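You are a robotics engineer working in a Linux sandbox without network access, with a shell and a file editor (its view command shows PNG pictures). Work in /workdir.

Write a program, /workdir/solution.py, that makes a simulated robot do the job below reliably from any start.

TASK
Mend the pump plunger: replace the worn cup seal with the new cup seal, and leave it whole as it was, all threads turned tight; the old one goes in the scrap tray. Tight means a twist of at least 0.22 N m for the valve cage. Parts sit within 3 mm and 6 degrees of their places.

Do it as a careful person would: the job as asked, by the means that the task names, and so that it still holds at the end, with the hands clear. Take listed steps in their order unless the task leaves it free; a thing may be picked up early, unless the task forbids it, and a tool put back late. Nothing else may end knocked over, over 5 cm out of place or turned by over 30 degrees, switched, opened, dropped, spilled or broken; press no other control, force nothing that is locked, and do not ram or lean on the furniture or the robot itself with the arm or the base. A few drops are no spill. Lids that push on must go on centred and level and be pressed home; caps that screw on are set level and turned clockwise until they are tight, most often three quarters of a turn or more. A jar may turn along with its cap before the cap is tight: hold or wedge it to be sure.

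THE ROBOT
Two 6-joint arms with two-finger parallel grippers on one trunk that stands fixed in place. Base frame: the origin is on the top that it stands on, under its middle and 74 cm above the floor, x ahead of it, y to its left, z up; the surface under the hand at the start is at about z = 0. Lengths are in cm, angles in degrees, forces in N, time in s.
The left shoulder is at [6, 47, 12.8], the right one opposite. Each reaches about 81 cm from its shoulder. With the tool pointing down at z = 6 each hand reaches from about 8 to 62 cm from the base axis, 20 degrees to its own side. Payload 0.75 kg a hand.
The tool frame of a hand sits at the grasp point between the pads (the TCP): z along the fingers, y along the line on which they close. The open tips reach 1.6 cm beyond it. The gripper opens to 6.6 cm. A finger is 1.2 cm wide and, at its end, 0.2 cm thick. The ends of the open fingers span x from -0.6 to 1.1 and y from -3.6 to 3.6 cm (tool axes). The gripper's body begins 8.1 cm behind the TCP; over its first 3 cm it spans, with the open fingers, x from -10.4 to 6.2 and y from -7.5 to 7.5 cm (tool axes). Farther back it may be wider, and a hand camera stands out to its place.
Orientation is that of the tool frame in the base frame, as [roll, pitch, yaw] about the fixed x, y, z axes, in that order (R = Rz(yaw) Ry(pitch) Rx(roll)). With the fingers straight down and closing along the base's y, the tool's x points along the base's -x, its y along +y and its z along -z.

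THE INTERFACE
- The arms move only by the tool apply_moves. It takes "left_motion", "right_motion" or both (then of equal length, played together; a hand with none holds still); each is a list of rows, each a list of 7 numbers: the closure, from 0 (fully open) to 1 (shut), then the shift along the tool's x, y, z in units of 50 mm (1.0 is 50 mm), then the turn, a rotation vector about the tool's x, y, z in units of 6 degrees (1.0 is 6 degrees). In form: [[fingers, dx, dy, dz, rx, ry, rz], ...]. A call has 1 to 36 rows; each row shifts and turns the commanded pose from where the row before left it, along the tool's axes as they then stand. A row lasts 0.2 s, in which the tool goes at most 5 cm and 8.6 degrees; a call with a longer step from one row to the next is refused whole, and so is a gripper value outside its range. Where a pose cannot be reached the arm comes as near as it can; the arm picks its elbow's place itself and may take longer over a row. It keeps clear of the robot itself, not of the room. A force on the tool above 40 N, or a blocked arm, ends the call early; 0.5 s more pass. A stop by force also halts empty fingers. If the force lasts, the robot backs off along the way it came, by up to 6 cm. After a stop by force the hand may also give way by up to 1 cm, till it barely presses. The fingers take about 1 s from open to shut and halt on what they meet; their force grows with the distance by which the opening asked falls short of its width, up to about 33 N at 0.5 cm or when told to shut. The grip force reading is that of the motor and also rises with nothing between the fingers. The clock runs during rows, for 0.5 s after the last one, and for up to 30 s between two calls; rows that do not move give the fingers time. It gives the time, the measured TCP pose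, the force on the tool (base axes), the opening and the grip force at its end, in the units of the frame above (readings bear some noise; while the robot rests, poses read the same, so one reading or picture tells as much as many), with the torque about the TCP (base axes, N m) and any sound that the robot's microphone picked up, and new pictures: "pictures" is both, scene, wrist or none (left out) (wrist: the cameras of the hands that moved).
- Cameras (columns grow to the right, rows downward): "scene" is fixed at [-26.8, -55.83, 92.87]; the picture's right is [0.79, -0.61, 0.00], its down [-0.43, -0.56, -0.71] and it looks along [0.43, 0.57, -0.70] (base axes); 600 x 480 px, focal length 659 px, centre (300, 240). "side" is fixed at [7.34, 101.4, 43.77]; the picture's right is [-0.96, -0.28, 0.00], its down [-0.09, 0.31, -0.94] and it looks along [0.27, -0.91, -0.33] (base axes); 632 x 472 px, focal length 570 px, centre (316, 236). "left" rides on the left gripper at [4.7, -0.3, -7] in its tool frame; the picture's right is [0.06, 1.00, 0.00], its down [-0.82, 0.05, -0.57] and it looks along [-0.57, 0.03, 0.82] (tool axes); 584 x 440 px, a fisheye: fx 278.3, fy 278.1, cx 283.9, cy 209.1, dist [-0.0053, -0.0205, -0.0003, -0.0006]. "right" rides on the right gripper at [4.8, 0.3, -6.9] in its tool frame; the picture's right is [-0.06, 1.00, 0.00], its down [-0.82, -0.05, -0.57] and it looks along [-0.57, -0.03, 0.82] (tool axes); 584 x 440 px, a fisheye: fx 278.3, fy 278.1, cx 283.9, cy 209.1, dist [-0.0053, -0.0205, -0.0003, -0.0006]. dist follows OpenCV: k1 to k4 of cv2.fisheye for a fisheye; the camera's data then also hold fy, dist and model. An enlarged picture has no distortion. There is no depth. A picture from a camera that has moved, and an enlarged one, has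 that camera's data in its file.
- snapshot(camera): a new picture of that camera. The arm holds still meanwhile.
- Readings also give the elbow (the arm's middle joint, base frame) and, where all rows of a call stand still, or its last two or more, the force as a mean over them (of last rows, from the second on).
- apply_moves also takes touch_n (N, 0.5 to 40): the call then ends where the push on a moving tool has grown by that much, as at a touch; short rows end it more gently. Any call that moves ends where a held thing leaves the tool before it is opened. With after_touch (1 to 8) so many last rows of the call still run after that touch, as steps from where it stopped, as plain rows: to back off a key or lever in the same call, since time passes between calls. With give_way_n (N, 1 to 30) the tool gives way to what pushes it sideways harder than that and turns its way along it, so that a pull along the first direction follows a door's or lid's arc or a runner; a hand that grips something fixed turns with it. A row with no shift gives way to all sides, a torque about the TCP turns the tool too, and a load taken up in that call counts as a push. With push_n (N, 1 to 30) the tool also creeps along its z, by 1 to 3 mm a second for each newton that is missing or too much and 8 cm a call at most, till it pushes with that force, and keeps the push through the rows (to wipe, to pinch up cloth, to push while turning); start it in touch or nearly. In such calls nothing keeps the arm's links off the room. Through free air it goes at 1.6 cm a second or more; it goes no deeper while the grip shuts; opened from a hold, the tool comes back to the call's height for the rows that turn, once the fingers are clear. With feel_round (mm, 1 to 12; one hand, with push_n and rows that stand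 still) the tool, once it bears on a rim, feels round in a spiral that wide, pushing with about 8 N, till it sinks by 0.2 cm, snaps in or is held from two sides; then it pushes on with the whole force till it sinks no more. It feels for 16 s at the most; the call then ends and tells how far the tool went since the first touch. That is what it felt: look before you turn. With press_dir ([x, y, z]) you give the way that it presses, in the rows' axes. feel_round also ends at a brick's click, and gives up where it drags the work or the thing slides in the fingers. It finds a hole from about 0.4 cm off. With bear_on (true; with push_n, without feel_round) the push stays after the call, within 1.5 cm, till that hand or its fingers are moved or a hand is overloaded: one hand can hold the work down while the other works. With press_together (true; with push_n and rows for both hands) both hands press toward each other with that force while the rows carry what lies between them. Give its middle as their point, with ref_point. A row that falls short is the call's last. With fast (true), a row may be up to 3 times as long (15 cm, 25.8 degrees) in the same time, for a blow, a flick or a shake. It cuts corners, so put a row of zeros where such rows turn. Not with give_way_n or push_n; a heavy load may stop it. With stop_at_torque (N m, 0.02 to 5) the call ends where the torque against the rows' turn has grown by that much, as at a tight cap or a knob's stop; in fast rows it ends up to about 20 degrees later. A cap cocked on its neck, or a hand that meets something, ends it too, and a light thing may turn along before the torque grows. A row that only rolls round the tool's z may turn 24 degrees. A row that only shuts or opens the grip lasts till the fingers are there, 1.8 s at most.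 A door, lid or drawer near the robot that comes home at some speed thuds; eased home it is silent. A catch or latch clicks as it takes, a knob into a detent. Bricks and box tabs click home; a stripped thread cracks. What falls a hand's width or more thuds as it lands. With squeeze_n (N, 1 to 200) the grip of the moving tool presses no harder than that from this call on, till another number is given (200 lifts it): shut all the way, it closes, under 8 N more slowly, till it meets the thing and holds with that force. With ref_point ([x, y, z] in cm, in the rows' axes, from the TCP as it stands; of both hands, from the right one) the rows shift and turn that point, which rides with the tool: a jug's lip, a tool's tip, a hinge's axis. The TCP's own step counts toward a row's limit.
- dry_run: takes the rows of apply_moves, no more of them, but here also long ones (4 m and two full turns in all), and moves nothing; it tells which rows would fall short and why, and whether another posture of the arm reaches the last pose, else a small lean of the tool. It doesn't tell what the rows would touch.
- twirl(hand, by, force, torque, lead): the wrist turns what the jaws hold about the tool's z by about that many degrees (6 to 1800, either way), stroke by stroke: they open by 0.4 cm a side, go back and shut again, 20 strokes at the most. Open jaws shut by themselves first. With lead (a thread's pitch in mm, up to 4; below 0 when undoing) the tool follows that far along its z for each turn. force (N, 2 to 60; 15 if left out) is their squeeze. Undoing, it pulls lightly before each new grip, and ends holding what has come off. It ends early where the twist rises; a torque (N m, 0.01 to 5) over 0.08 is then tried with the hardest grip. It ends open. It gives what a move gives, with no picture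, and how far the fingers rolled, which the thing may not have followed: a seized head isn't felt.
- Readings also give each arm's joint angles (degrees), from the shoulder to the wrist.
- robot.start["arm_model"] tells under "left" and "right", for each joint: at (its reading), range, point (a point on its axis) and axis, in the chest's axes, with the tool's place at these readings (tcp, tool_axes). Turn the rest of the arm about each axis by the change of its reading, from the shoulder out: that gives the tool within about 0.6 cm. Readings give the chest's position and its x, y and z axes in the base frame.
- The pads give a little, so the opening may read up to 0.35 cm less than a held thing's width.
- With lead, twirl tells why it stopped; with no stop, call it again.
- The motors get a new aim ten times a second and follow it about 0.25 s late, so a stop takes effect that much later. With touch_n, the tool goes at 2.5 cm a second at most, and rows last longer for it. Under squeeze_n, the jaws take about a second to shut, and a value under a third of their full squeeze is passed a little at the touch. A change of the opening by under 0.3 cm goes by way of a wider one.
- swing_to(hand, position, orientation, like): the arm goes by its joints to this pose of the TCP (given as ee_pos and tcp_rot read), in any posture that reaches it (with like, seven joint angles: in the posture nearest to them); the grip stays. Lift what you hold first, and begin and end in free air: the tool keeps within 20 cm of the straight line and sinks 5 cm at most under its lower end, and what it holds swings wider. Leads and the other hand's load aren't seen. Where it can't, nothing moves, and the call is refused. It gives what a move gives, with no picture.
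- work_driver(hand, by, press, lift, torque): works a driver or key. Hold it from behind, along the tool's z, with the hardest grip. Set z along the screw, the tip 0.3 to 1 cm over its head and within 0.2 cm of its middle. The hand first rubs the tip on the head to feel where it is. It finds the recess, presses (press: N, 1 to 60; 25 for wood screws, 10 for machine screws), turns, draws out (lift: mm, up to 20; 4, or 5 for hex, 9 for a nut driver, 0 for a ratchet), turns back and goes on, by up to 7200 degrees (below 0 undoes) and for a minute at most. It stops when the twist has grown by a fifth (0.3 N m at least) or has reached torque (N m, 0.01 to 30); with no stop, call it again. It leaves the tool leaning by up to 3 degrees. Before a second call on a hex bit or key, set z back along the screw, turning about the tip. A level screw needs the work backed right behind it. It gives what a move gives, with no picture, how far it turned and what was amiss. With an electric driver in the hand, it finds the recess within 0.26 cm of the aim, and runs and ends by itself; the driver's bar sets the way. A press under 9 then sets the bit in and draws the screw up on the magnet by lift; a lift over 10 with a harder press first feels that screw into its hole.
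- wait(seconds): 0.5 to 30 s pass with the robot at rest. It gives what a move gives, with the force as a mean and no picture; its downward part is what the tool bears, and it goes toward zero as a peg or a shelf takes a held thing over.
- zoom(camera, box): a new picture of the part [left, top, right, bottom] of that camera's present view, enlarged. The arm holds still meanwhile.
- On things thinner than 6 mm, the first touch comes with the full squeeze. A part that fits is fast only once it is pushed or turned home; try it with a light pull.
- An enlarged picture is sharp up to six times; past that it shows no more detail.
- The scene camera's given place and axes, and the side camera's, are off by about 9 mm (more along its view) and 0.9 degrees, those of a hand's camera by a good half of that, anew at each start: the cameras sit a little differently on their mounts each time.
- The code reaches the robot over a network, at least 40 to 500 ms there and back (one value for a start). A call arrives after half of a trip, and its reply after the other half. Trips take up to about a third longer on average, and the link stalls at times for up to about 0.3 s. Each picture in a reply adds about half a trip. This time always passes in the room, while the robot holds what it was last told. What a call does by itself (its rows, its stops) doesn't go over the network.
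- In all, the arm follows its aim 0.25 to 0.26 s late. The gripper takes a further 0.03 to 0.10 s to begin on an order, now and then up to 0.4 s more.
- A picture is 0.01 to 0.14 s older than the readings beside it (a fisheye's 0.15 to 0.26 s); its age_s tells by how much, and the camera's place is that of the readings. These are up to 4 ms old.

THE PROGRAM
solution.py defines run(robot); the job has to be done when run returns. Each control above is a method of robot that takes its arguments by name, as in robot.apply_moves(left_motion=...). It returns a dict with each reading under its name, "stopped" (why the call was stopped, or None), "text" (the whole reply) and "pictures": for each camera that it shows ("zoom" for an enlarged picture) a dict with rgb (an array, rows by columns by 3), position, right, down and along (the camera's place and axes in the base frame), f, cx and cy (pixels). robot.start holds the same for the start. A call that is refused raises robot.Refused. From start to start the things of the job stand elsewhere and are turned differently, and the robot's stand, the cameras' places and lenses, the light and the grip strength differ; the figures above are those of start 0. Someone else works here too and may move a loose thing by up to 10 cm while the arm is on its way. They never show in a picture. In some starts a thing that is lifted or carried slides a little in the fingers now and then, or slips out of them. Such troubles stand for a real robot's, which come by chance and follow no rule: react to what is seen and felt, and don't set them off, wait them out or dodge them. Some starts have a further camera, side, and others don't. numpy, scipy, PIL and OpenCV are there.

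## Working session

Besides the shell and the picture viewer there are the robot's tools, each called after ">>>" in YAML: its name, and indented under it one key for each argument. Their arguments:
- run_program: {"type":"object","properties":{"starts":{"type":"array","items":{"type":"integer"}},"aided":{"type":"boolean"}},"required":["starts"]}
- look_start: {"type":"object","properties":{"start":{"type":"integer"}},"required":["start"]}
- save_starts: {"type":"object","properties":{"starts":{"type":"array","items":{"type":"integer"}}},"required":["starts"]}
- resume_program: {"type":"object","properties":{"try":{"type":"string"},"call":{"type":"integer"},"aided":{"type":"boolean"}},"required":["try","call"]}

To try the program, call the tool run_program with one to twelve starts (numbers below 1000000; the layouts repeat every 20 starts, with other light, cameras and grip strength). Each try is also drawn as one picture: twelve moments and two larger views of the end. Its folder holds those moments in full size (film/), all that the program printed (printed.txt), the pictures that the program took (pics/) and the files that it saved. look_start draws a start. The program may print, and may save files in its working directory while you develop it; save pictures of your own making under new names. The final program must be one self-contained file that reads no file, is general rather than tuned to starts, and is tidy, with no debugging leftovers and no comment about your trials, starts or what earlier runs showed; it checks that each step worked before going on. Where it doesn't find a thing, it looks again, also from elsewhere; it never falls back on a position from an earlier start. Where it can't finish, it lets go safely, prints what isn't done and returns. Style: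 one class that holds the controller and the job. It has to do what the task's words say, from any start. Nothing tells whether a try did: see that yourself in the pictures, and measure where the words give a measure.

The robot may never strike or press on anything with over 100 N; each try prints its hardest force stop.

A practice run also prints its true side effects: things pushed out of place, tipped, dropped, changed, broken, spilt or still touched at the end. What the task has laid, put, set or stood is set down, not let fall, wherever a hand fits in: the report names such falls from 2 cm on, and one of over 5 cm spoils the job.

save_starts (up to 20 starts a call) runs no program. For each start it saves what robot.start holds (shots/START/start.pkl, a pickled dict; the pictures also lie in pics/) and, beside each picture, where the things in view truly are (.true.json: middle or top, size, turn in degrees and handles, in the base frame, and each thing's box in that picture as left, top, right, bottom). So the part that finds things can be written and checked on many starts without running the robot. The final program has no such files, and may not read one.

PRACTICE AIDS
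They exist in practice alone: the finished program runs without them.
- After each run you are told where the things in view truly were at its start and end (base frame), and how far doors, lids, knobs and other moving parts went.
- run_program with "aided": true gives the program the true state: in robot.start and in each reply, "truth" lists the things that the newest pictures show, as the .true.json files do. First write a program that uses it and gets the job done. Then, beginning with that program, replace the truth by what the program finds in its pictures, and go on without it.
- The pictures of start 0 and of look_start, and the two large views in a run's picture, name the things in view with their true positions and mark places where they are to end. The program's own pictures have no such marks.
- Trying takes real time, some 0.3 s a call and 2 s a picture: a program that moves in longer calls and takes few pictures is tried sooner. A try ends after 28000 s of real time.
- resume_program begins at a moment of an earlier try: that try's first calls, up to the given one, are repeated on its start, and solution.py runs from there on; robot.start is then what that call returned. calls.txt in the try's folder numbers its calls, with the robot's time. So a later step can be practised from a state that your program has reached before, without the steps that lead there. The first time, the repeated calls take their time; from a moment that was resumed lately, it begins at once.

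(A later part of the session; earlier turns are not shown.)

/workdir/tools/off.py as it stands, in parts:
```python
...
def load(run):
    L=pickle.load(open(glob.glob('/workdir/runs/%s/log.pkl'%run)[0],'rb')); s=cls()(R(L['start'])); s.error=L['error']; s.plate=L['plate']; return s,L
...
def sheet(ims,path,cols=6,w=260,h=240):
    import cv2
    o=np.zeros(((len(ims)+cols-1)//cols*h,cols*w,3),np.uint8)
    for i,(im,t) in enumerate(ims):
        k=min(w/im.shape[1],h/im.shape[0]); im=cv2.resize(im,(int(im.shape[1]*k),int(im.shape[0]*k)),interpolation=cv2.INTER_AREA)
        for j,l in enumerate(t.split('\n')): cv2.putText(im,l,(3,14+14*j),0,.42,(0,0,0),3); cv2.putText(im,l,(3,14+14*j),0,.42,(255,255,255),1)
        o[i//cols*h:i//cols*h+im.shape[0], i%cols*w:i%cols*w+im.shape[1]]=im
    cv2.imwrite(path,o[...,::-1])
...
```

>>> run_program:
  starts: [40,41,42,43,44,45,46,47,48,49]

```text
start 40: the program ran to its end; ended at 680 s after 411 calls; force stops 0; side effects: none; picture: runs/018_start40/film.png
truly, at the start (base frame, cm): cup seal middle [21.4, 27.6, 0.7], turned 76.0 degrees; seal spacer middle [30.5, 5.0, 5.5], turned -90.0 degrees; cup seal middle [30.5, 5.0, 7.5], turned -90.0 degrees; pressure ring middle [30.5, 5.0, 8.2], turned -90.0 degrees; valve cage middle [30.5, 5.0, 12.7], turned -90.0 degrees; worn cup seal middle [30.5, 5.0, 4.5], turned -90.0 degrees; scrap top [19.2, -11.8, 0.4], turned -83.0 degrees; pump plunger leaflet middle [63.6, 34.7, 13.3], turned -91.0 degrees
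truly, at the end (base frame, cm): cup seal middle [30.5, 5.0, 4.5], turned 64.0 degrees; seal spacer middle [30.5, 4.9, 5.5], turned -86.0 degrees; cup seal middle [30.4, 5.0, 7.5], turned -87.0 degrees; pressure ring middle [30.5, 4.9, 8.2], turned -88.0 degrees; valve cage middle [30.5, 5.0, 12.7], turned 120.0 degrees; worn cup seal middle [19.1, -12.0, 1.1], turned -139.0 degrees; scrap top [19.2, -11.7, 0.4], turned -83.0 degrees; scrap tray middle [19.2, -11.7, 1.4], turned -83.0 degrees
The plunger is whole and tight with its new seal; the worn one lies in the scrap tray.

start 41: the program ran to its end; ended at 584 s after 384 calls; force stops 0; side effects: none; picture: runs/018_start41/film.png
truly, at the start (base frame, cm): cup seal middle [8.7, 18.8, 0.7], turned -58.0 degrees; seal spacer middle [20.5, 5.0, 5.5], turned -90.0 degrees; cup seal middle [20.5, 5.0, 7.5], turned -90.0 degrees; pressure ring middle [20.5, 5.0, 8.2], turned -90.0 degrees; valve cage middle [20.5, 5.0, 12.7], turned -90.0 degrees; worn cup seal middle [20.5, 5.0, 4.5], turned -90.0 degrees; scrap top [26.7, -21.1, 0.4], turned -116.0 degrees; pump plunger leaflet middle [47.4, 28.4, 13.3], turned -73.0 degrees; scrap tray middle [26.7, -21.1, 1.4], turned -116.0 degrees; pump cylinder middle [58.0, -31.0, 3.4], turned -82.0 degrees
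truly, at the end (base frame, cm): cup seal middle [20.6, 5.0, 4.5], turned -44.0 degrees; seal spacer middle [20.6, 5.0, 5.5], turned -86.0 degrees; cup seal middle [20.5, 5.0, 7.5], turned -86.0 degrees; pressure ring middle [20.6, 5.0, 8.2], turned -87.0 degrees; valve cage middle [20.5, 5.0, 12.7], turned 124.0 degrees; worn cup seal middle [26.7, -20.6, 1.1], turned -174.0 degrees; scrap top [26.7, -20.6, 0.4], turned -116.0 degrees; scrap tray middle [26.7, -20.6, 1.4], turned -116.0 degrees; pump plunger leaflet middle [47.4, 28.4, 13.3], turned -73.0 degrees
The plunger is whole and tight with its new seal; the worn one lies in the scrap tray.

start 42: the program ran to its end; ended at 591 s after 391 calls; force stops 0; side effects: none; picture: runs/018_start42/film.png
truly, at the start (base frame, cm): cup seal middle [9.8, 11.2, 0.7], turned -51.0 degrees; seal spacer middle [25.5, 5.0, 5.5], turned -90.0 degrees; cup seal middle [25.5, 5.0, 7.5], turned -90.0 degrees; pressure ring middle [25.5, 5.0, 8.2], turned -90.0 degrees; valve cage middle [25.5, 5.0, 12.7], turned -90.0 degrees; worn cup seal middle [25.5, 5.0, 4.5], turned -90.0 degrees; scrap top [16.4, -19.7, 0.4], turned -85.0 degrees; scrap tray middle [16.4, -19.7, 1.4], turned -85.0 degrees; pump plunger leaflet middle [55.4, 32.1, 13.3], turned -84.0 degrees
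truly, at the end (base frame, cm): cup seal middle [25.5, 4.9, 4.5], turned -37.0 degrees; seal spacer middle [25.5, 4.9, 5.5], turned -96.0 degrees; cup seal middle [25.5, 4.9, 7.5], turned -96.0 degrees; pressure ring middle [25.5, 5.0, 8.2], turned -95.0 degrees; valve cage middle [25.5, 5.0, 12.7], turned 128.0 degrees; worn cup seal middle [16.3, -19.9, 1.1], turned -156.0 degrees; scrap top [16.4, -19.7, 0.4], turned -85.0 degrees; scrap tray middle [16.4, -19.7, 1.4], turned -85.0 degrees; pump plunger leaflet middle [55.4, 32.1, 13.3], turned -84.0 degrees
The plunger is whole and tight with its new seal; the worn one lies in the scrap tray.

start 43: the program ran to its end; ended at 609 s after 401 calls; force stops 0; side effects: none; picture: runs/018_start43/film.png
truly, at the start (base frame, cm): cup seal middle [21.5, 25.5, 0.7], turned 168.0 degrees; seal spacer middle [30.5, 5.0, 5.5], turned -90.0 degrees; cup seal middle [30.5, 5.0, 7.5], turned -90.0 degrees; pressure ring middle [30.5, 5.0, 8.2], turned -90.0 degrees; valve cage middle [30.5, 5.0, 12.7], turned -90.0 degrees; worn cup seal middle [30.5, 5.0, 4.5], turned -90.0 degrees; scrap top [25.8, -19.2, 0.4], turned -84.0 degrees; scrap tray middle [25.8, -19.2, 1.4], turned -84.0 degrees; pump plunger leaflet middle [58.9, 25.6, 13.3], turned -110.0 degrees
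truly, at the end (base frame, cm): cup seal middle [30.5, 5.0, 4.5], turned 150.0 degrees; seal spacer middle [30.5, 4.9, 5.5], turned -87.0 degrees; cup seal middle [30.5, 4.9, 7.5], turned -91.0 degrees; pressure ring middle [30.5, 4.9, 8.2], turned -90.0 degrees; valve cage middle [30.5, 5.0, 12.7], turned 69.0 degrees; worn cup seal middle [25.9, -19.3, 1.1], turned -140.0 degrees; scrap top [25.8, -19.2, 0.4], turned -84.0 degrees; scrap tray middle [25.8, -19.2, 1.4], turned -84.0 degrees
The plunger is whole and tight with its new seal; the worn one lies in the scrap tray.

start 44: the program ran to its end; ended at 600 s after 384 calls; force stops 0; side effects: none; picture: runs/018_start44/film.png
truly, at the start (base frame, cm): cup seal middle [18.7, 9.4, 0.7], turned -36.0 degrees; seal spacer middle [30.5, 10.0, 5.5], turned -90.0 degrees; cup seal middle [30.5, 10.0, 7.5], turned -90.0 degrees; pressure ring middle [30.5, 10.0, 8.2], turned -90.0 degrees; valve cage middle [30.5, 10.0, 12.7], turned -90.0 degrees; worn cup seal middle [30.5, 10.0, 4.5], turned -90.0 degrees; scrap top [32.6, -16.1, 0.4], turned -92.0 degrees; scrap tray middle [32.6, -16.1, 1.4], turned -92.0 degrees
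truly, at the end (base frame, cm): cup seal middle [30.6, 10.0, 4.5], turned -29.0 degrees; seal spacer middle [30.5, 10.1, 5.5], turned -87.0 degrees; cup seal middle [30.5, 10.0, 7.5], turned -86.0 degrees; pressure ring middle [30.5, 10.0, 8.2], turned -87.0 degrees; valve cage middle [30.5, 10.0, 12.7], turned 136.0 degrees; worn cup seal middle [32.5, -16.1, 1.1], turned -160.0 degrees; scrap top [32.6, -16.1, 0.4], turned -92.0 degrees; scrap tray middle [32.6, -16.1, 1.4], turned -92.0 degrees
The plunger is whole and tight with its new seal; the worn one lies in the scrap tray.

start 45: the program ran to its end; ended at 516 s after 362 calls; force stops 0; side effects: none; picture: runs/018_start45/film.png
truly, at the start (base frame, cm): cup seal middle [41.6, -3.8, 0.7], turned 123.0 degrees; seal spacer middle [30.5, -5.0, 5.5], turned -90.0 degrees; cup seal middle [30.5, -5.0, 7.5], turned -90.0 degrees; pressure ring middle [30.5, -5.0, 8.2], turned -90.0 degrees; valve cage middle [30.5, -5.0, 12.7], turned -90.0 degrees; worn cup seal middle [30.5, -5.0, 4.5], turned -90.0 degrees; scrap top [40.6, -22.3, 0.4], turned -51.0 degrees; scrap tray middle [40.6, -22.3, 1.4], turned -51.0 degrees; pump plunger leaflet middle [56.2, 29.1, 13.3], turned -109.0 degrees
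truly, at the end (base frame, cm): cup seal middle [30.5, -5.0, 4.5], turned 136.0 degrees; seal spacer middle [30.5, -5.0, 5.5], turned -93.0 degrees; cup seal middle [30.5, -5.0, 7.5], turned -94.0 degrees; pressure ring middle [30.5, -5.0, 8.2], turned -94.0 degrees; valve cage middle [30.5, -5.0, 12.7], turned 133.0 degrees; worn cup seal middle [40.5, -21.7, 1.1], turned -115.0 degrees; scrap top [40.5, -21.9, 0.4], turned -51.0 degrees; scrap tray middle [40.5, -21.9, 1.4], turned -51.0 degrees; pump plunger leaflet middle [56.2, 29.1, 13.3], turned -109.0 degrees
The plunger is whole and tight with its new seal; the worn one lies in the scrap tray.

start 46: the program ran to its end; ended at 601 s after 393 calls; force stops 0; side effects: none; picture: runs/018_start46/film.png
truly, at the start (base frame, cm): cup seal middle [16.3, 20.0, 0.7], turned 112.0 degrees; seal spacer middle [15.5, -5.0, 5.5], turned -90.0 degrees; cup seal middle [15.5, -5.0, 7.5], turned -90.0 degrees; pressure ring middle [15.5, -5.0, 8.2], turned -90.0 degrees; valve cage middle [15.5, -5.0, 12.7], turned -90.0 degrees; worn cup seal middle [15.5, -5.0, 4.5], turned -90.0 degrees; scrap top [6.1, -25.0, 0.4], turned -75.0 degrees; scrap tray middle [6.1, -25.0, 1.4], turned -75.0 degrees; pump plunger leaflet middle [47.8, 20.1, 13.3], turned -102.0 degrees; pump cylinder middle [53.0, -41.0, 3.4], turned -82.0 degrees
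truly, at the end (base frame, cm): cup seal middle [15.5, -4.9, 4.5], turned 108.0 degrees; seal spacer middle [15.5, -4.9, 5.5], turned -88.0 degrees; cup seal middle [15.5, -5.0, 7.5], turned -89.0 degrees; pressure ring middle [15.4, -5.0, 8.2], turned -90.0 degrees; valve cage middle [15.5, -5.0, 12.7], turned 151.0 degrees; worn cup seal middle [6.2, -24.9, 1.1], turned -123.0 degrees; scrap top [6.1, -24.9, 0.4], turned -75.0 degrees; pump plunger leaflet middle [47.8, 20.1, 13.3], turned -102.0 degrees; scrap tray middle [6.1, -24.9, 1.4], turned -75.0 degrees; pump cylinder middle [53.0, -41.0, 3.4], turned -82.0 degrees
The plunger is whole and tight with its new seal; the worn one lies in the scrap tray.

start 47: the program ran to its end; ended at 632 s after 404 calls; force stops 0; side effects: none; picture: runs/018_start47/film.png
truly, at the start (base frame, cm): cup seal middle [16.2, 26.1, 0.7], turned 25.0 degrees; seal spacer middle [30.5, 10.0, 5.5], turned -90.0 degrees; cup seal middle [30.5, 10.0, 7.5], turned -90.0 degrees; pressure ring middle [30.5, 10.0, 8.2], turned -90.0 degrees; valve cage middle [30.5, 10.0, 12.7], turned -90.0 degrees; worn cup seal middle [30.5, 10.0, 4.5], turned -90.0 degrees; scrap top [42.1, -9.1, 0.4], turned -92.0 degrees; pump plunger leaflet middle [62.2, 37.2, 13.3], turned -87.0 degrees
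truly, at the end (base frame, cm): cup seal middle [30.5, 10.0, 4.5], turned 23.0 degrees; seal spacer middle [30.5, 10.0, 5.5], turned -81.0 degrees; cup seal middle [30.5, 10.1, 7.5], turned -86.0 degrees; pressure ring middle [30.5, 10.0, 8.2], turned -82.0 degrees; valve cage middle [30.5, 10.0, 12.7], turned 122.0 degrees; worn cup seal middle [42.4, -8.9, 1.1], turned -148.0 degrees; scrap top [42.0, -8.7, 0.4], turned -92.0 degrees
The spacer slipped out of the fingers.
The plunger is whole and tight with its new seal; the worn one lies in the scrap tray.

start 48: the program ran to its end; ended at 589 s after 405 calls; force stops 0; side effects: none; picture: runs/018_start48/film.png
truly, at the start (base frame, cm): cup seal middle [20.6, 25.4, 0.7], turned 53.0 degrees; seal spacer middle [25.5, -5.0, 5.5], turned -90.0 degrees; cup seal middle [25.5, -5.0, 7.5], turned -90.0 degrees; pressure ring middle [25.5, -5.0, 8.2], turned -90.0 degrees; valve cage middle [25.5, -5.0, 12.7], turned -90.0 degrees; worn cup seal middle [25.5, -5.0, 4.5], turned -90.0 degrees; scrap top [31.6, -22.8, 0.4], turned -121.0 degrees; scrap tray middle [31.6, -22.8, 1.4], turned -121.0 degrees; pump plunger leaflet middle [47.0, 31.3, 13.3], turned -104.0 degrees
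truly, at the end (base frame, cm): cup seal middle [25.5, -5.1, 4.5], turned 21.0 degrees; seal spacer middle [25.5, -5.1, 5.5], turned -89.0 degrees; cup seal middle [25.5, -5.1, 7.5], turned -89.0 degrees; pressure ring middle [25.5, -5.0, 8.2], turned -89.0 degrees; valve cage middle [25.5, -5.0, 12.7], turned 138.0 degrees; worn cup seal middle [32.0, -22.8, 1.1], turned -156.0 degrees; scrap top [31.6, -22.8, 0.4], turned -121.0 degrees; pump plunger leaflet middle [47.0, 31.3, 13.3], turned -104.0 degrees; scrap tray middle [31.6, -22.8, 1.4], turned -121.0 degrees
The plunger is whole and tight with its new seal; the worn one lies in the scrap tray.

start 49: the program ran to its end; ended at 811 s after 430 calls; force stops 0; side effects: none; picture: runs/018_start49/film.png
truly, at the start (base frame, cm): cup seal middle [13.2, 10.3, 0.7], turned 6.0 degrees; seal spacer middle [20.5, 0.0, 5.5], turned -90.0 degrees; cup seal middle [20.5, 0.0, 7.5], turned -90.0 degrees; pressure ring middle [20.5, 0.0, 8.2], turned -90.0 degrees; valve cage middle [20.5, 0.0, 12.7], turned -90.0 degrees; worn cup seal middle [20.5, 0.0, 4.5], turned -90.0 degrees; scrap top [11.5, -20.2, 0.4], turned -97.0 degrees; scrap tray middle [11.5, -20.2, 1.4], turned -97.0 degrees; pump plunger leaflet middle [40.8, 33.5, 13.3], turned -93.0 degrees; pump cylinder middle [58.0, -36.0, 3.4], turned -82.0 degrees
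truly, at the end (base frame, cm): cup seal middle [20.5, 0.0, 4.5], turned 47.0 degrees; seal spacer middle [20.6, 0.0, 5.5], turned 9.0 degrees; cup seal middle [20.5, 0.0, 7.5], turned -91.0 degrees; pressure ring middle [20.5, 0.0, 8.2], turned -91.0 degrees; valve cage middle [20.5, 0.0, 12.7], turned 119.0 degrees; worn cup seal middle [11.7, -20.3, 1.1], turned -161.0 degrees; scrap top [11.5, -20.1, 0.4], turned -97.0 degrees; pump plunger leaflet middle [40.8, 33.5, 13.3], turned -93.0 degrees; scrap tray middle [11.5, -20.1, 1.4], turned -97.0 degrees
The plunger is whole and tight with its new seal; the worn one lies in the scrap tray.
```

```bash
cd /workdir; cp solution.py /tmp/solution_018.py; cp -r src /tmp/src_v3; ls runs/018_start49; head -5 runs/018_start49/calls.txt | cut -c1-250; tail -22 runs/018_start49/calls.txt | cut -c1-200; ls runs/018_start49/pics | grep png | tr '\n' ' '
```

```text
calls.txt
film
film.png
pics
printed.txt
solution.py
1 4.8 s apply_moves
2 7.9 s apply_moves
3 8.4 s snapshot
4 11.7 s apply_moves
5 12.2 s zoom
409 766.8 s apply_moves
410 769.9 s apply_moves
411 771.4 s apply_moves
412 773.3 s apply_moves
413 774.8 s wait
414 780.3 s apply_moves
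415 781.5 s apply_moves
416 783.0 s wait
417 784.2 s apply_moves
418 785.8 s wait
419 787.0 s apply_moves
420 788.5 s wait
421 789.7 s apply_moves
422 791.2 s wait
423 792.7 s apply_moves
424 794.5 s apply_moves
425 800.4 s apply_moves
426 800.9 s zoom
427 802.5 s apply_moves
428 807.7 s apply_moves
429 809.0 s apply_moves
430 810.5 s apply_moves
000_left.png 000_right.png 000_scene.png 000_side.png 004_right.png 006_zoom.png 007_right.png 009_zoom.png 010_right.png 014_right.png 015_zoom.png 019_right.png 020_zoom.png 022_right.png 024_zoom.png 027_zoom.png 030_left.png 034_zoom.png 035_left.png 036_zoom.png 038_left.png 041_left.png 043_zoom.png 047_left.png 048_zoom.png 050_left.png 052_zoom.png 055_zoom.png 060_left.png 061_zoom.png 064_zoom.png 107_zoom.png 112_zoom.png 119_zoom.png 122_zoom.png 133_zoom.png 137_zoom.png 143_zoom.png 147_zoom.png 157_zoom.png 162_zoom.png 168_zoom.png 172_zoom.png 183_zoom.png 187_zoom.png 193_zoom.png 196_zoom.png 208_zoom.png 212_zoom.png 217_zoom.png 223_zoom.png 231_zoom.png 234_right.png 238_zoom.png 243_zoom.png 255_zoom.png 266_zoom.png 269_zoom.png 285_zoom.png 290_zoom.png 292_left.png 293_zoom.png 294_zoom.png 299_zoom.png 308_zoom.png 312_zoom.png 318_zoom.png 322_zoom.png 330_zoom.png 333_zoom.png 345_zoom.png 349_zoom.png 358_zoom.png 361_zoom.png 373_zoom.png 377_zoom.png 386_zoom.png 389_zoom.png 400_zoom.png 404_zoom.png 414_zoom.png 417_zoom.png 426_zoom.png 429_zoom.png 480_zoom.png 
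```

View /workdir/runs/018_start49/film.png

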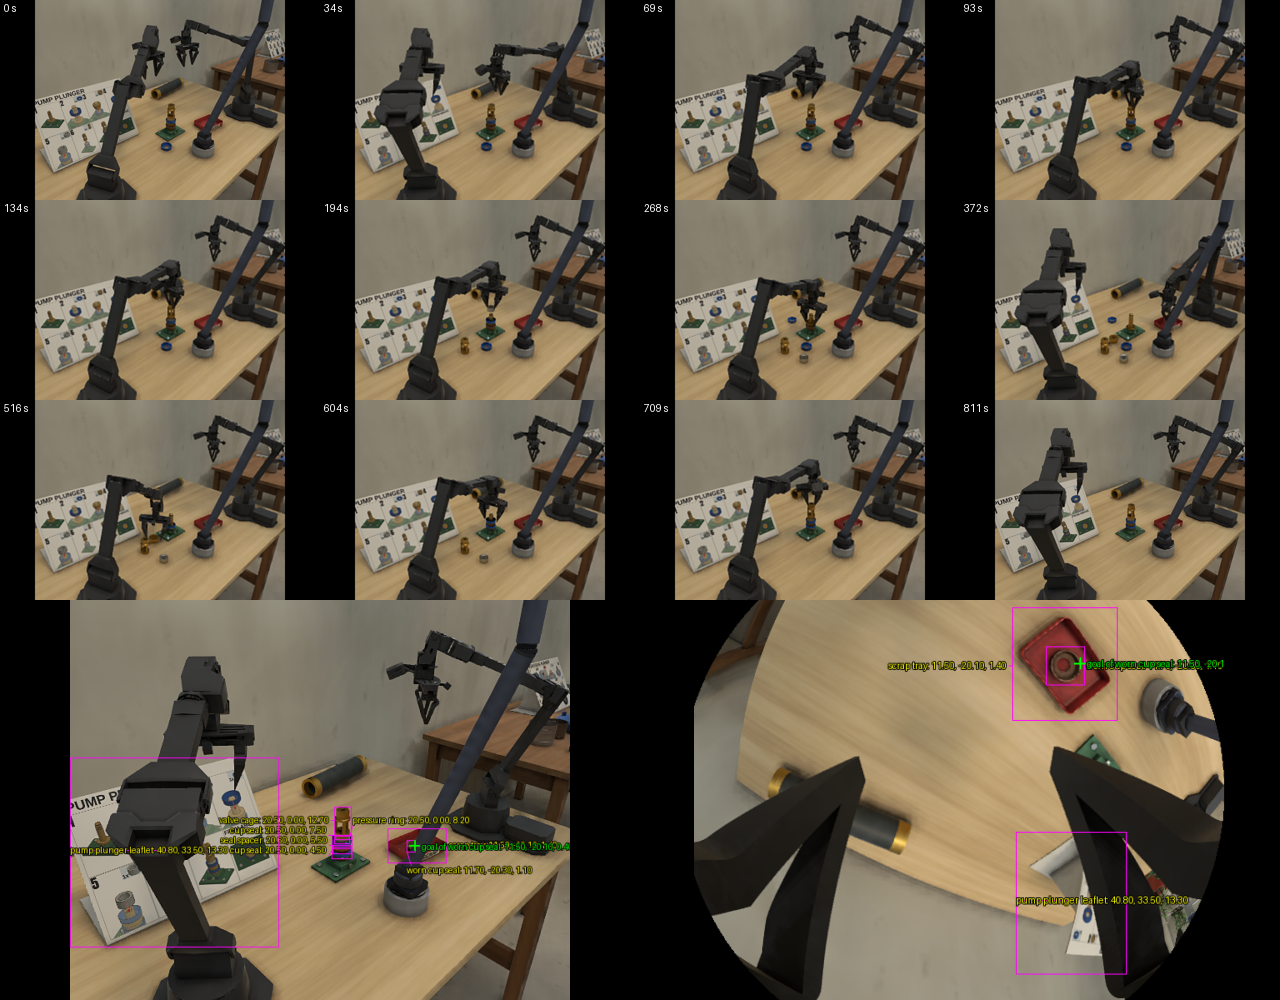

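```bash
cd /workdir; cat > tools/raw.py <<'E'
import sys; sys.path.insert(0,'/workdir/tools')
from off import *
import cv2
ims=[]
for a in sys.argv[1:]:
    run,ks=a.split(':')
    for k in ks.split(','):
        f=sorted(glob.glob('/workdir/runs/%s/pics/%s*.png'%(run,k)))[0]
        ims.append((cv2.imread(f)[...,::-1].copy(),run+' '+f.split('/')[-1]))
sheet(ims,'/tmp/a.png',4,400,310)
E
python3 tools/raw.py 018_start49:243,255,266,269,285,290,292,293,294,299,308,312,318,322,330,480; awk 'NR>215 && NR<300{d=$2-p; if(d>6) print $0, d} {p=$2}' runs/018_start49/calls.txt
```

```text
251 479.9 s apply_moves 7.3
265 507.9 s apply_moves 6.6
```

View /tmp/a.png

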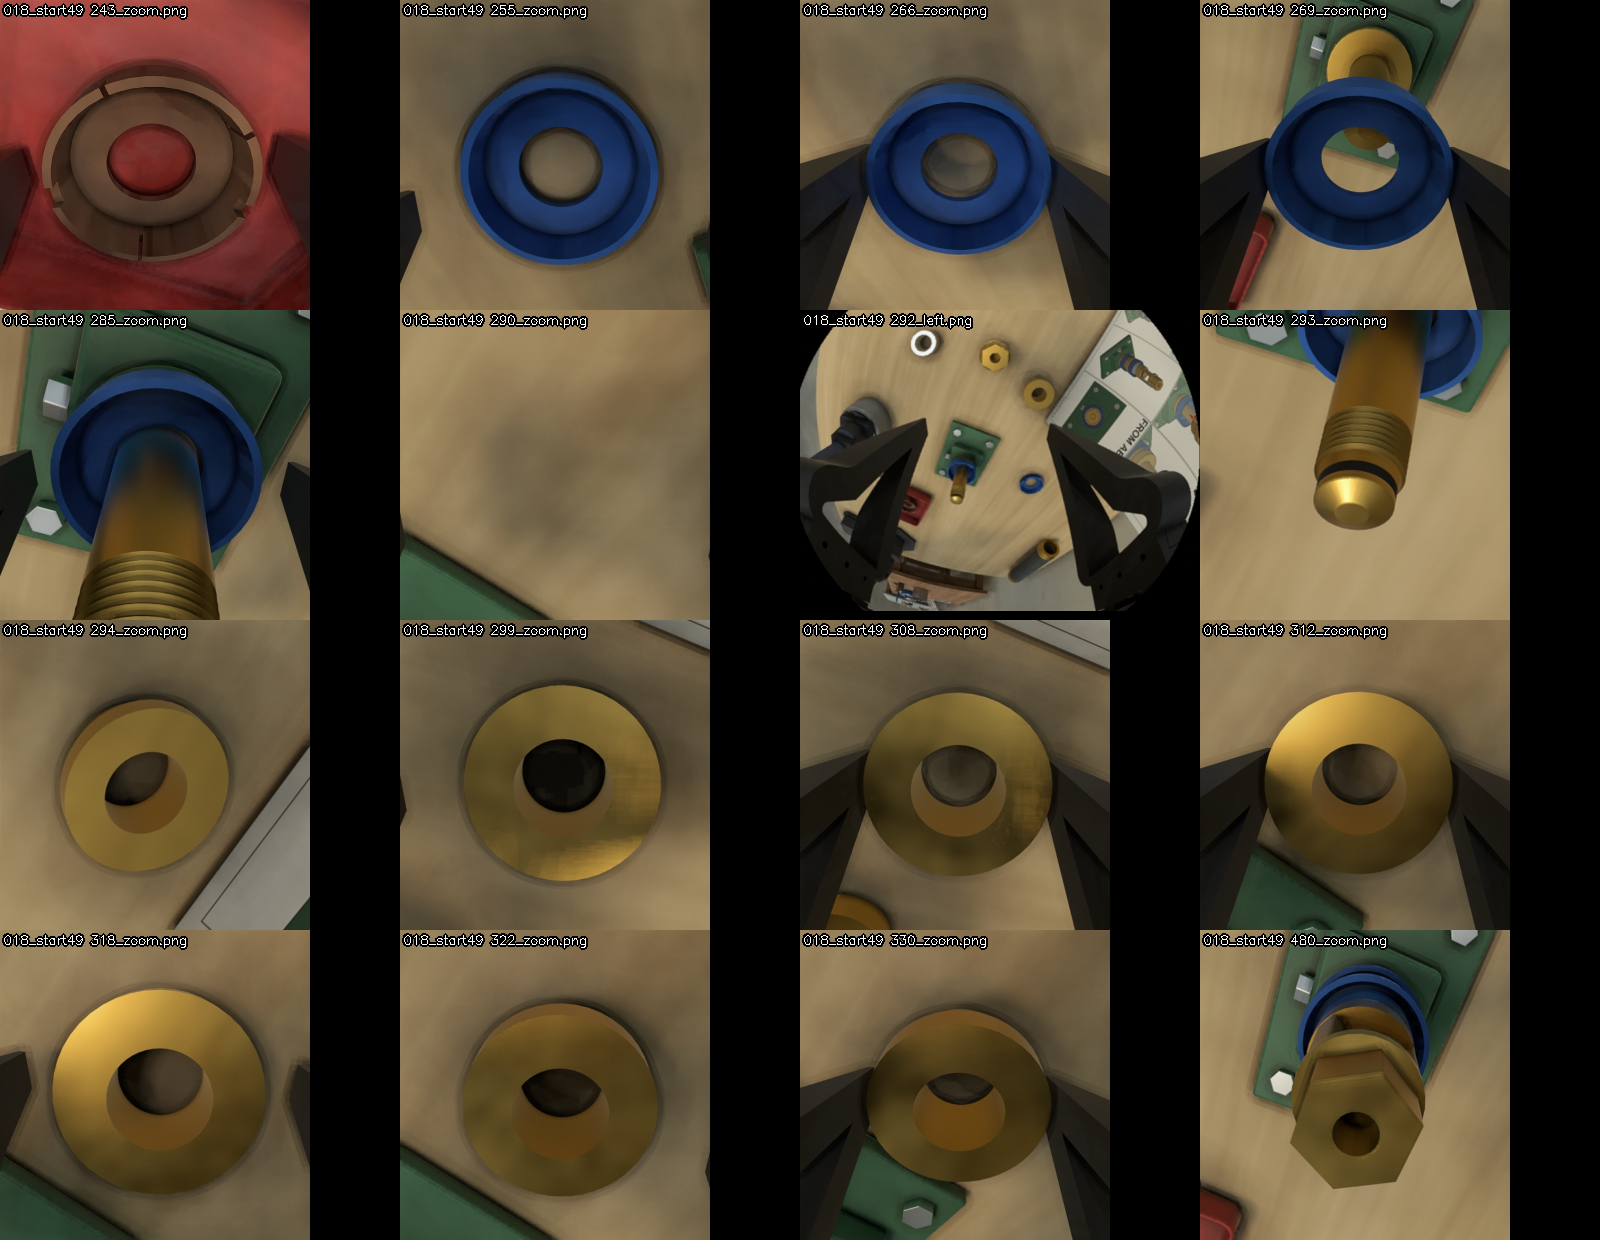

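```bash
cd /workdir; awk 'length>125{print FILENAME":"FNR": "$0}' src/[a-g]_*.py; python3 - <<'E'
import pickle,glob,numpy as np
out=[]
for f in sorted(glob.glob('/workdir/runs/01[0567]_*/log.pkl')):
    L=pickle.load(open(f,'rb')); a=[x[0] for x in L['states'] if x[1]=='screw_on']; b=[x[0] for x in L['states'] if x[1]=='pull_tight']
    if not b: continue
    fr=[];fin=[]
    for n,name,k,r,aim in L['calls']:
        h='left' if 'left_motion' in k else 'right'
        if a[0]<n<b[0] and 'stop_at_torque' in k: fr.append(abs(r[h+'_moment'][2])); hh=h
        if n>b[0] and name=='wait': fin.append(abs(r[hh+'_moment'][2]))
    out.append((np.median(fr),max(fr),fin[-1],len(fin)))
out=np.array(out); print(len(out),out.min(0),np.median(out,0),out.max(0),(out[:,2]-out[:,1]).min())
E
```

```text
src/a_head.py:220:         return pose if (allowed == angles).all() else self.in_reach(hand, self.pose(pose[:3, 3], self.forward(hand, allowed)[0][:3, :3]))
src/c_see.py:16:         tones = np.log(cv2.GaussianBlur(image, (0, 0), .8) + 8) @ np.float32([[1 / 3, 1, -1], [1 / 3, 0, 2], [1 / 3, -1, -1]])
src/c_see.py:21:         return self.posed(dict(picture, hand=hand, image=image, tones=tones * np.float32([45, 70, 50]), material=np.uint8(np.argmin(unlike, 0)),
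src/c_see.py:22:                                read=self.camera_pose(picture) @ np.linalg.inv(self.mount[hand]), opening=self.state[hand + "_opening"]))
src/c_see.py:45:         return dict(view, **resized, **{key: view[key] * factor for key in ("f", "fy", "cx", "cy") if key in view}, image=resized["tones"])
src/c_see.py:56:         return local[..., :2] * scale[..., None] * [view["f"], view.get("fy", view["f"])] + [view["cx"] - .5, view["cy"] - .5]
src/c_see.py:149:             result |= self.hidden(self.carry(into_part, points), self.carry(into_part, view["pose"][:3, 3]), [(radius + .15, -.1, height)])
src/c_see.py:203:             rows, pull, miss = np.hstack([slope, np.cross(points - pose[:3, 3], slope)]), stiffness @ self.gap(guess, pose), offsets
src/d_parts.py:10:         return self.carry(pose, np.vstack([self.circle(radius, height, 12) for radius, height in self.PARTS[name]["section"]]))
src/d_parts.py:27:         """Which of a part's own points show past the stem, the fingers and the part itself, taken from so far behind them."""
src/d_parts.py:31:         passed = points[:, None] + (rays / np.linalg.norm(rays, axis=1)[:, None])[:, None] * np.arange(-behind, 5, .1)[:, None]
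src/d_parts.py:41:         rings = np.vstack([self.circle(radius, height, int(18 * radius)) for radius, height in section[self.PARTS[name]["edges"]]])
src/d_parts.py:61:         coloured = self.seen_through(view, self.coloured(view, self.PARTS[name]["colour"]), self.carry(pose, points)[:, None] + shifts)
src/d_parts.py:72:         image, across = cv2.GaussianBlur(view["image"], (0, 0), step / 2), self.edge_normals(view, pose, edges)[1][:, None] * step
src/d_parts.py:74:         return self.nudged(pose, shifts[(np.tanh(strength / 14).mean(0) + self.colour_share(view, name, pose, shifts)).argmax()])
src/d_parts.py:103:                     pose = self.pose(axes=Rotation.from_euler("zyz", [spin, tilt, yaw]).as_matrix()) @ self.pose(-height / 2 * self.UP)
src/d_parts.py:111:         flat = self.fit_part(view, name, self.resting_poses(view, name, spot, rests), self.stiffness([1, 1, .3], [.5, .5, 15]), .9, 2.2, 3)
src/e_room.py:46:                          for back in range(9) for x, lean in ((-.15, -.33), (.9, .2)) for side in (1, -1) for thick in (0, 1)])
src/e_room.py:70:         posts = posts[((posts > points.min(0, initial=np.inf) - 2) & (posts < points.max(0, initial=-np.inf) + 2))[:, :2].all(1)]
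src/e_room.py:80:                 room = min(room, self.nearness(self.carry(self.in_reach(hand, self.nudged(tool, rise * self.UP)), gripper), posts))
src/e_room.py:87:         points = np.vstack([self.finger_points(), self.body_points()] + [self.hull(*self.held[hand]) for _ in self.held.keys() & {hand}])
src/e_room.py:94:                 needed[index] = max(needed[index], pose[2, 3] + np.r_[posts[post, 2] - placed[over, 2], -placed[:, 2]].max() + 1.5)
src/e_room.py:125:             stations[:0] = [(hand, self.carry(self.downward(hand, [*near[:2], 22], twist), [6, 0, 0]), twist) for twist in (0, 100, -100)]
src/e_room.py:137:         self.search(lambda _: self.sight_fingers(hand) and self.spot_plate(self.look(hand)), [hand], "base plate of a plunger")
src/f_handle.py:10:             if np.abs(self.gap(goal, self.forward(hand, angles)[0])).max() > .02 or min(*(angles - low), *(high - angles)) < .12:
src/f_handle.py:36:             table = self.pose(middle + ((self.hull(name, hold) - middle) @ up).min() * up, np.column_stack([across, np.cross(up, across), up]))
src/f_handle.py:49:             tool = self.pose(pads * self.UP, self.turn([0, np.radians(180 + angle), 0])) @ self.pose([-self.PAD, 0, .7 - self.TIP])
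src/f_handle.py:57:                     options += [(cost + 10 * order + abs(self.twist(hand, grasp)) / 20, hand, grasp) for order, hand in enumerate(hands)]
src/f_handle.py:94:         return self.go(hand, self.nudged(pose, max(height + 1.5 - lowest, .5) * self.UP), pace=.6 if hand in self.held else 1.5)
src/f_handle.py:145:         grasp = min((pose for _, pose in self.grasps([hand], name, self.place[name])), key=lambda pose: np.linalg.norm(self.gap(pose, grasp)[3:]))
src/f_handle.py:179:             if not self.go(hand, self.nudged(goal, -depth * self.UP), pace=.4) or (self.tool(hand) - goal)[2, 3] > .2 - depth:
src/f_handle.py:194:         return self.send(hand, [self.nudged(aim, .2 * turn * np.array([np.cos(2 * np.pi * turn), np.sin(2 * np.pi * turn), 0]))
src/g_job.py:24:         self.place[self.CAGE] = self.nudged(self.place[self.CAGE], turned / 360 * self.PITCH * self.UP, np.radians(turned) * self.UP)
32 [0.03 0.05 0.43 2.  ] [0.06 0.1  0.47 3.  ] [0.085 0.25  0.56  4.   ] 0.18
```

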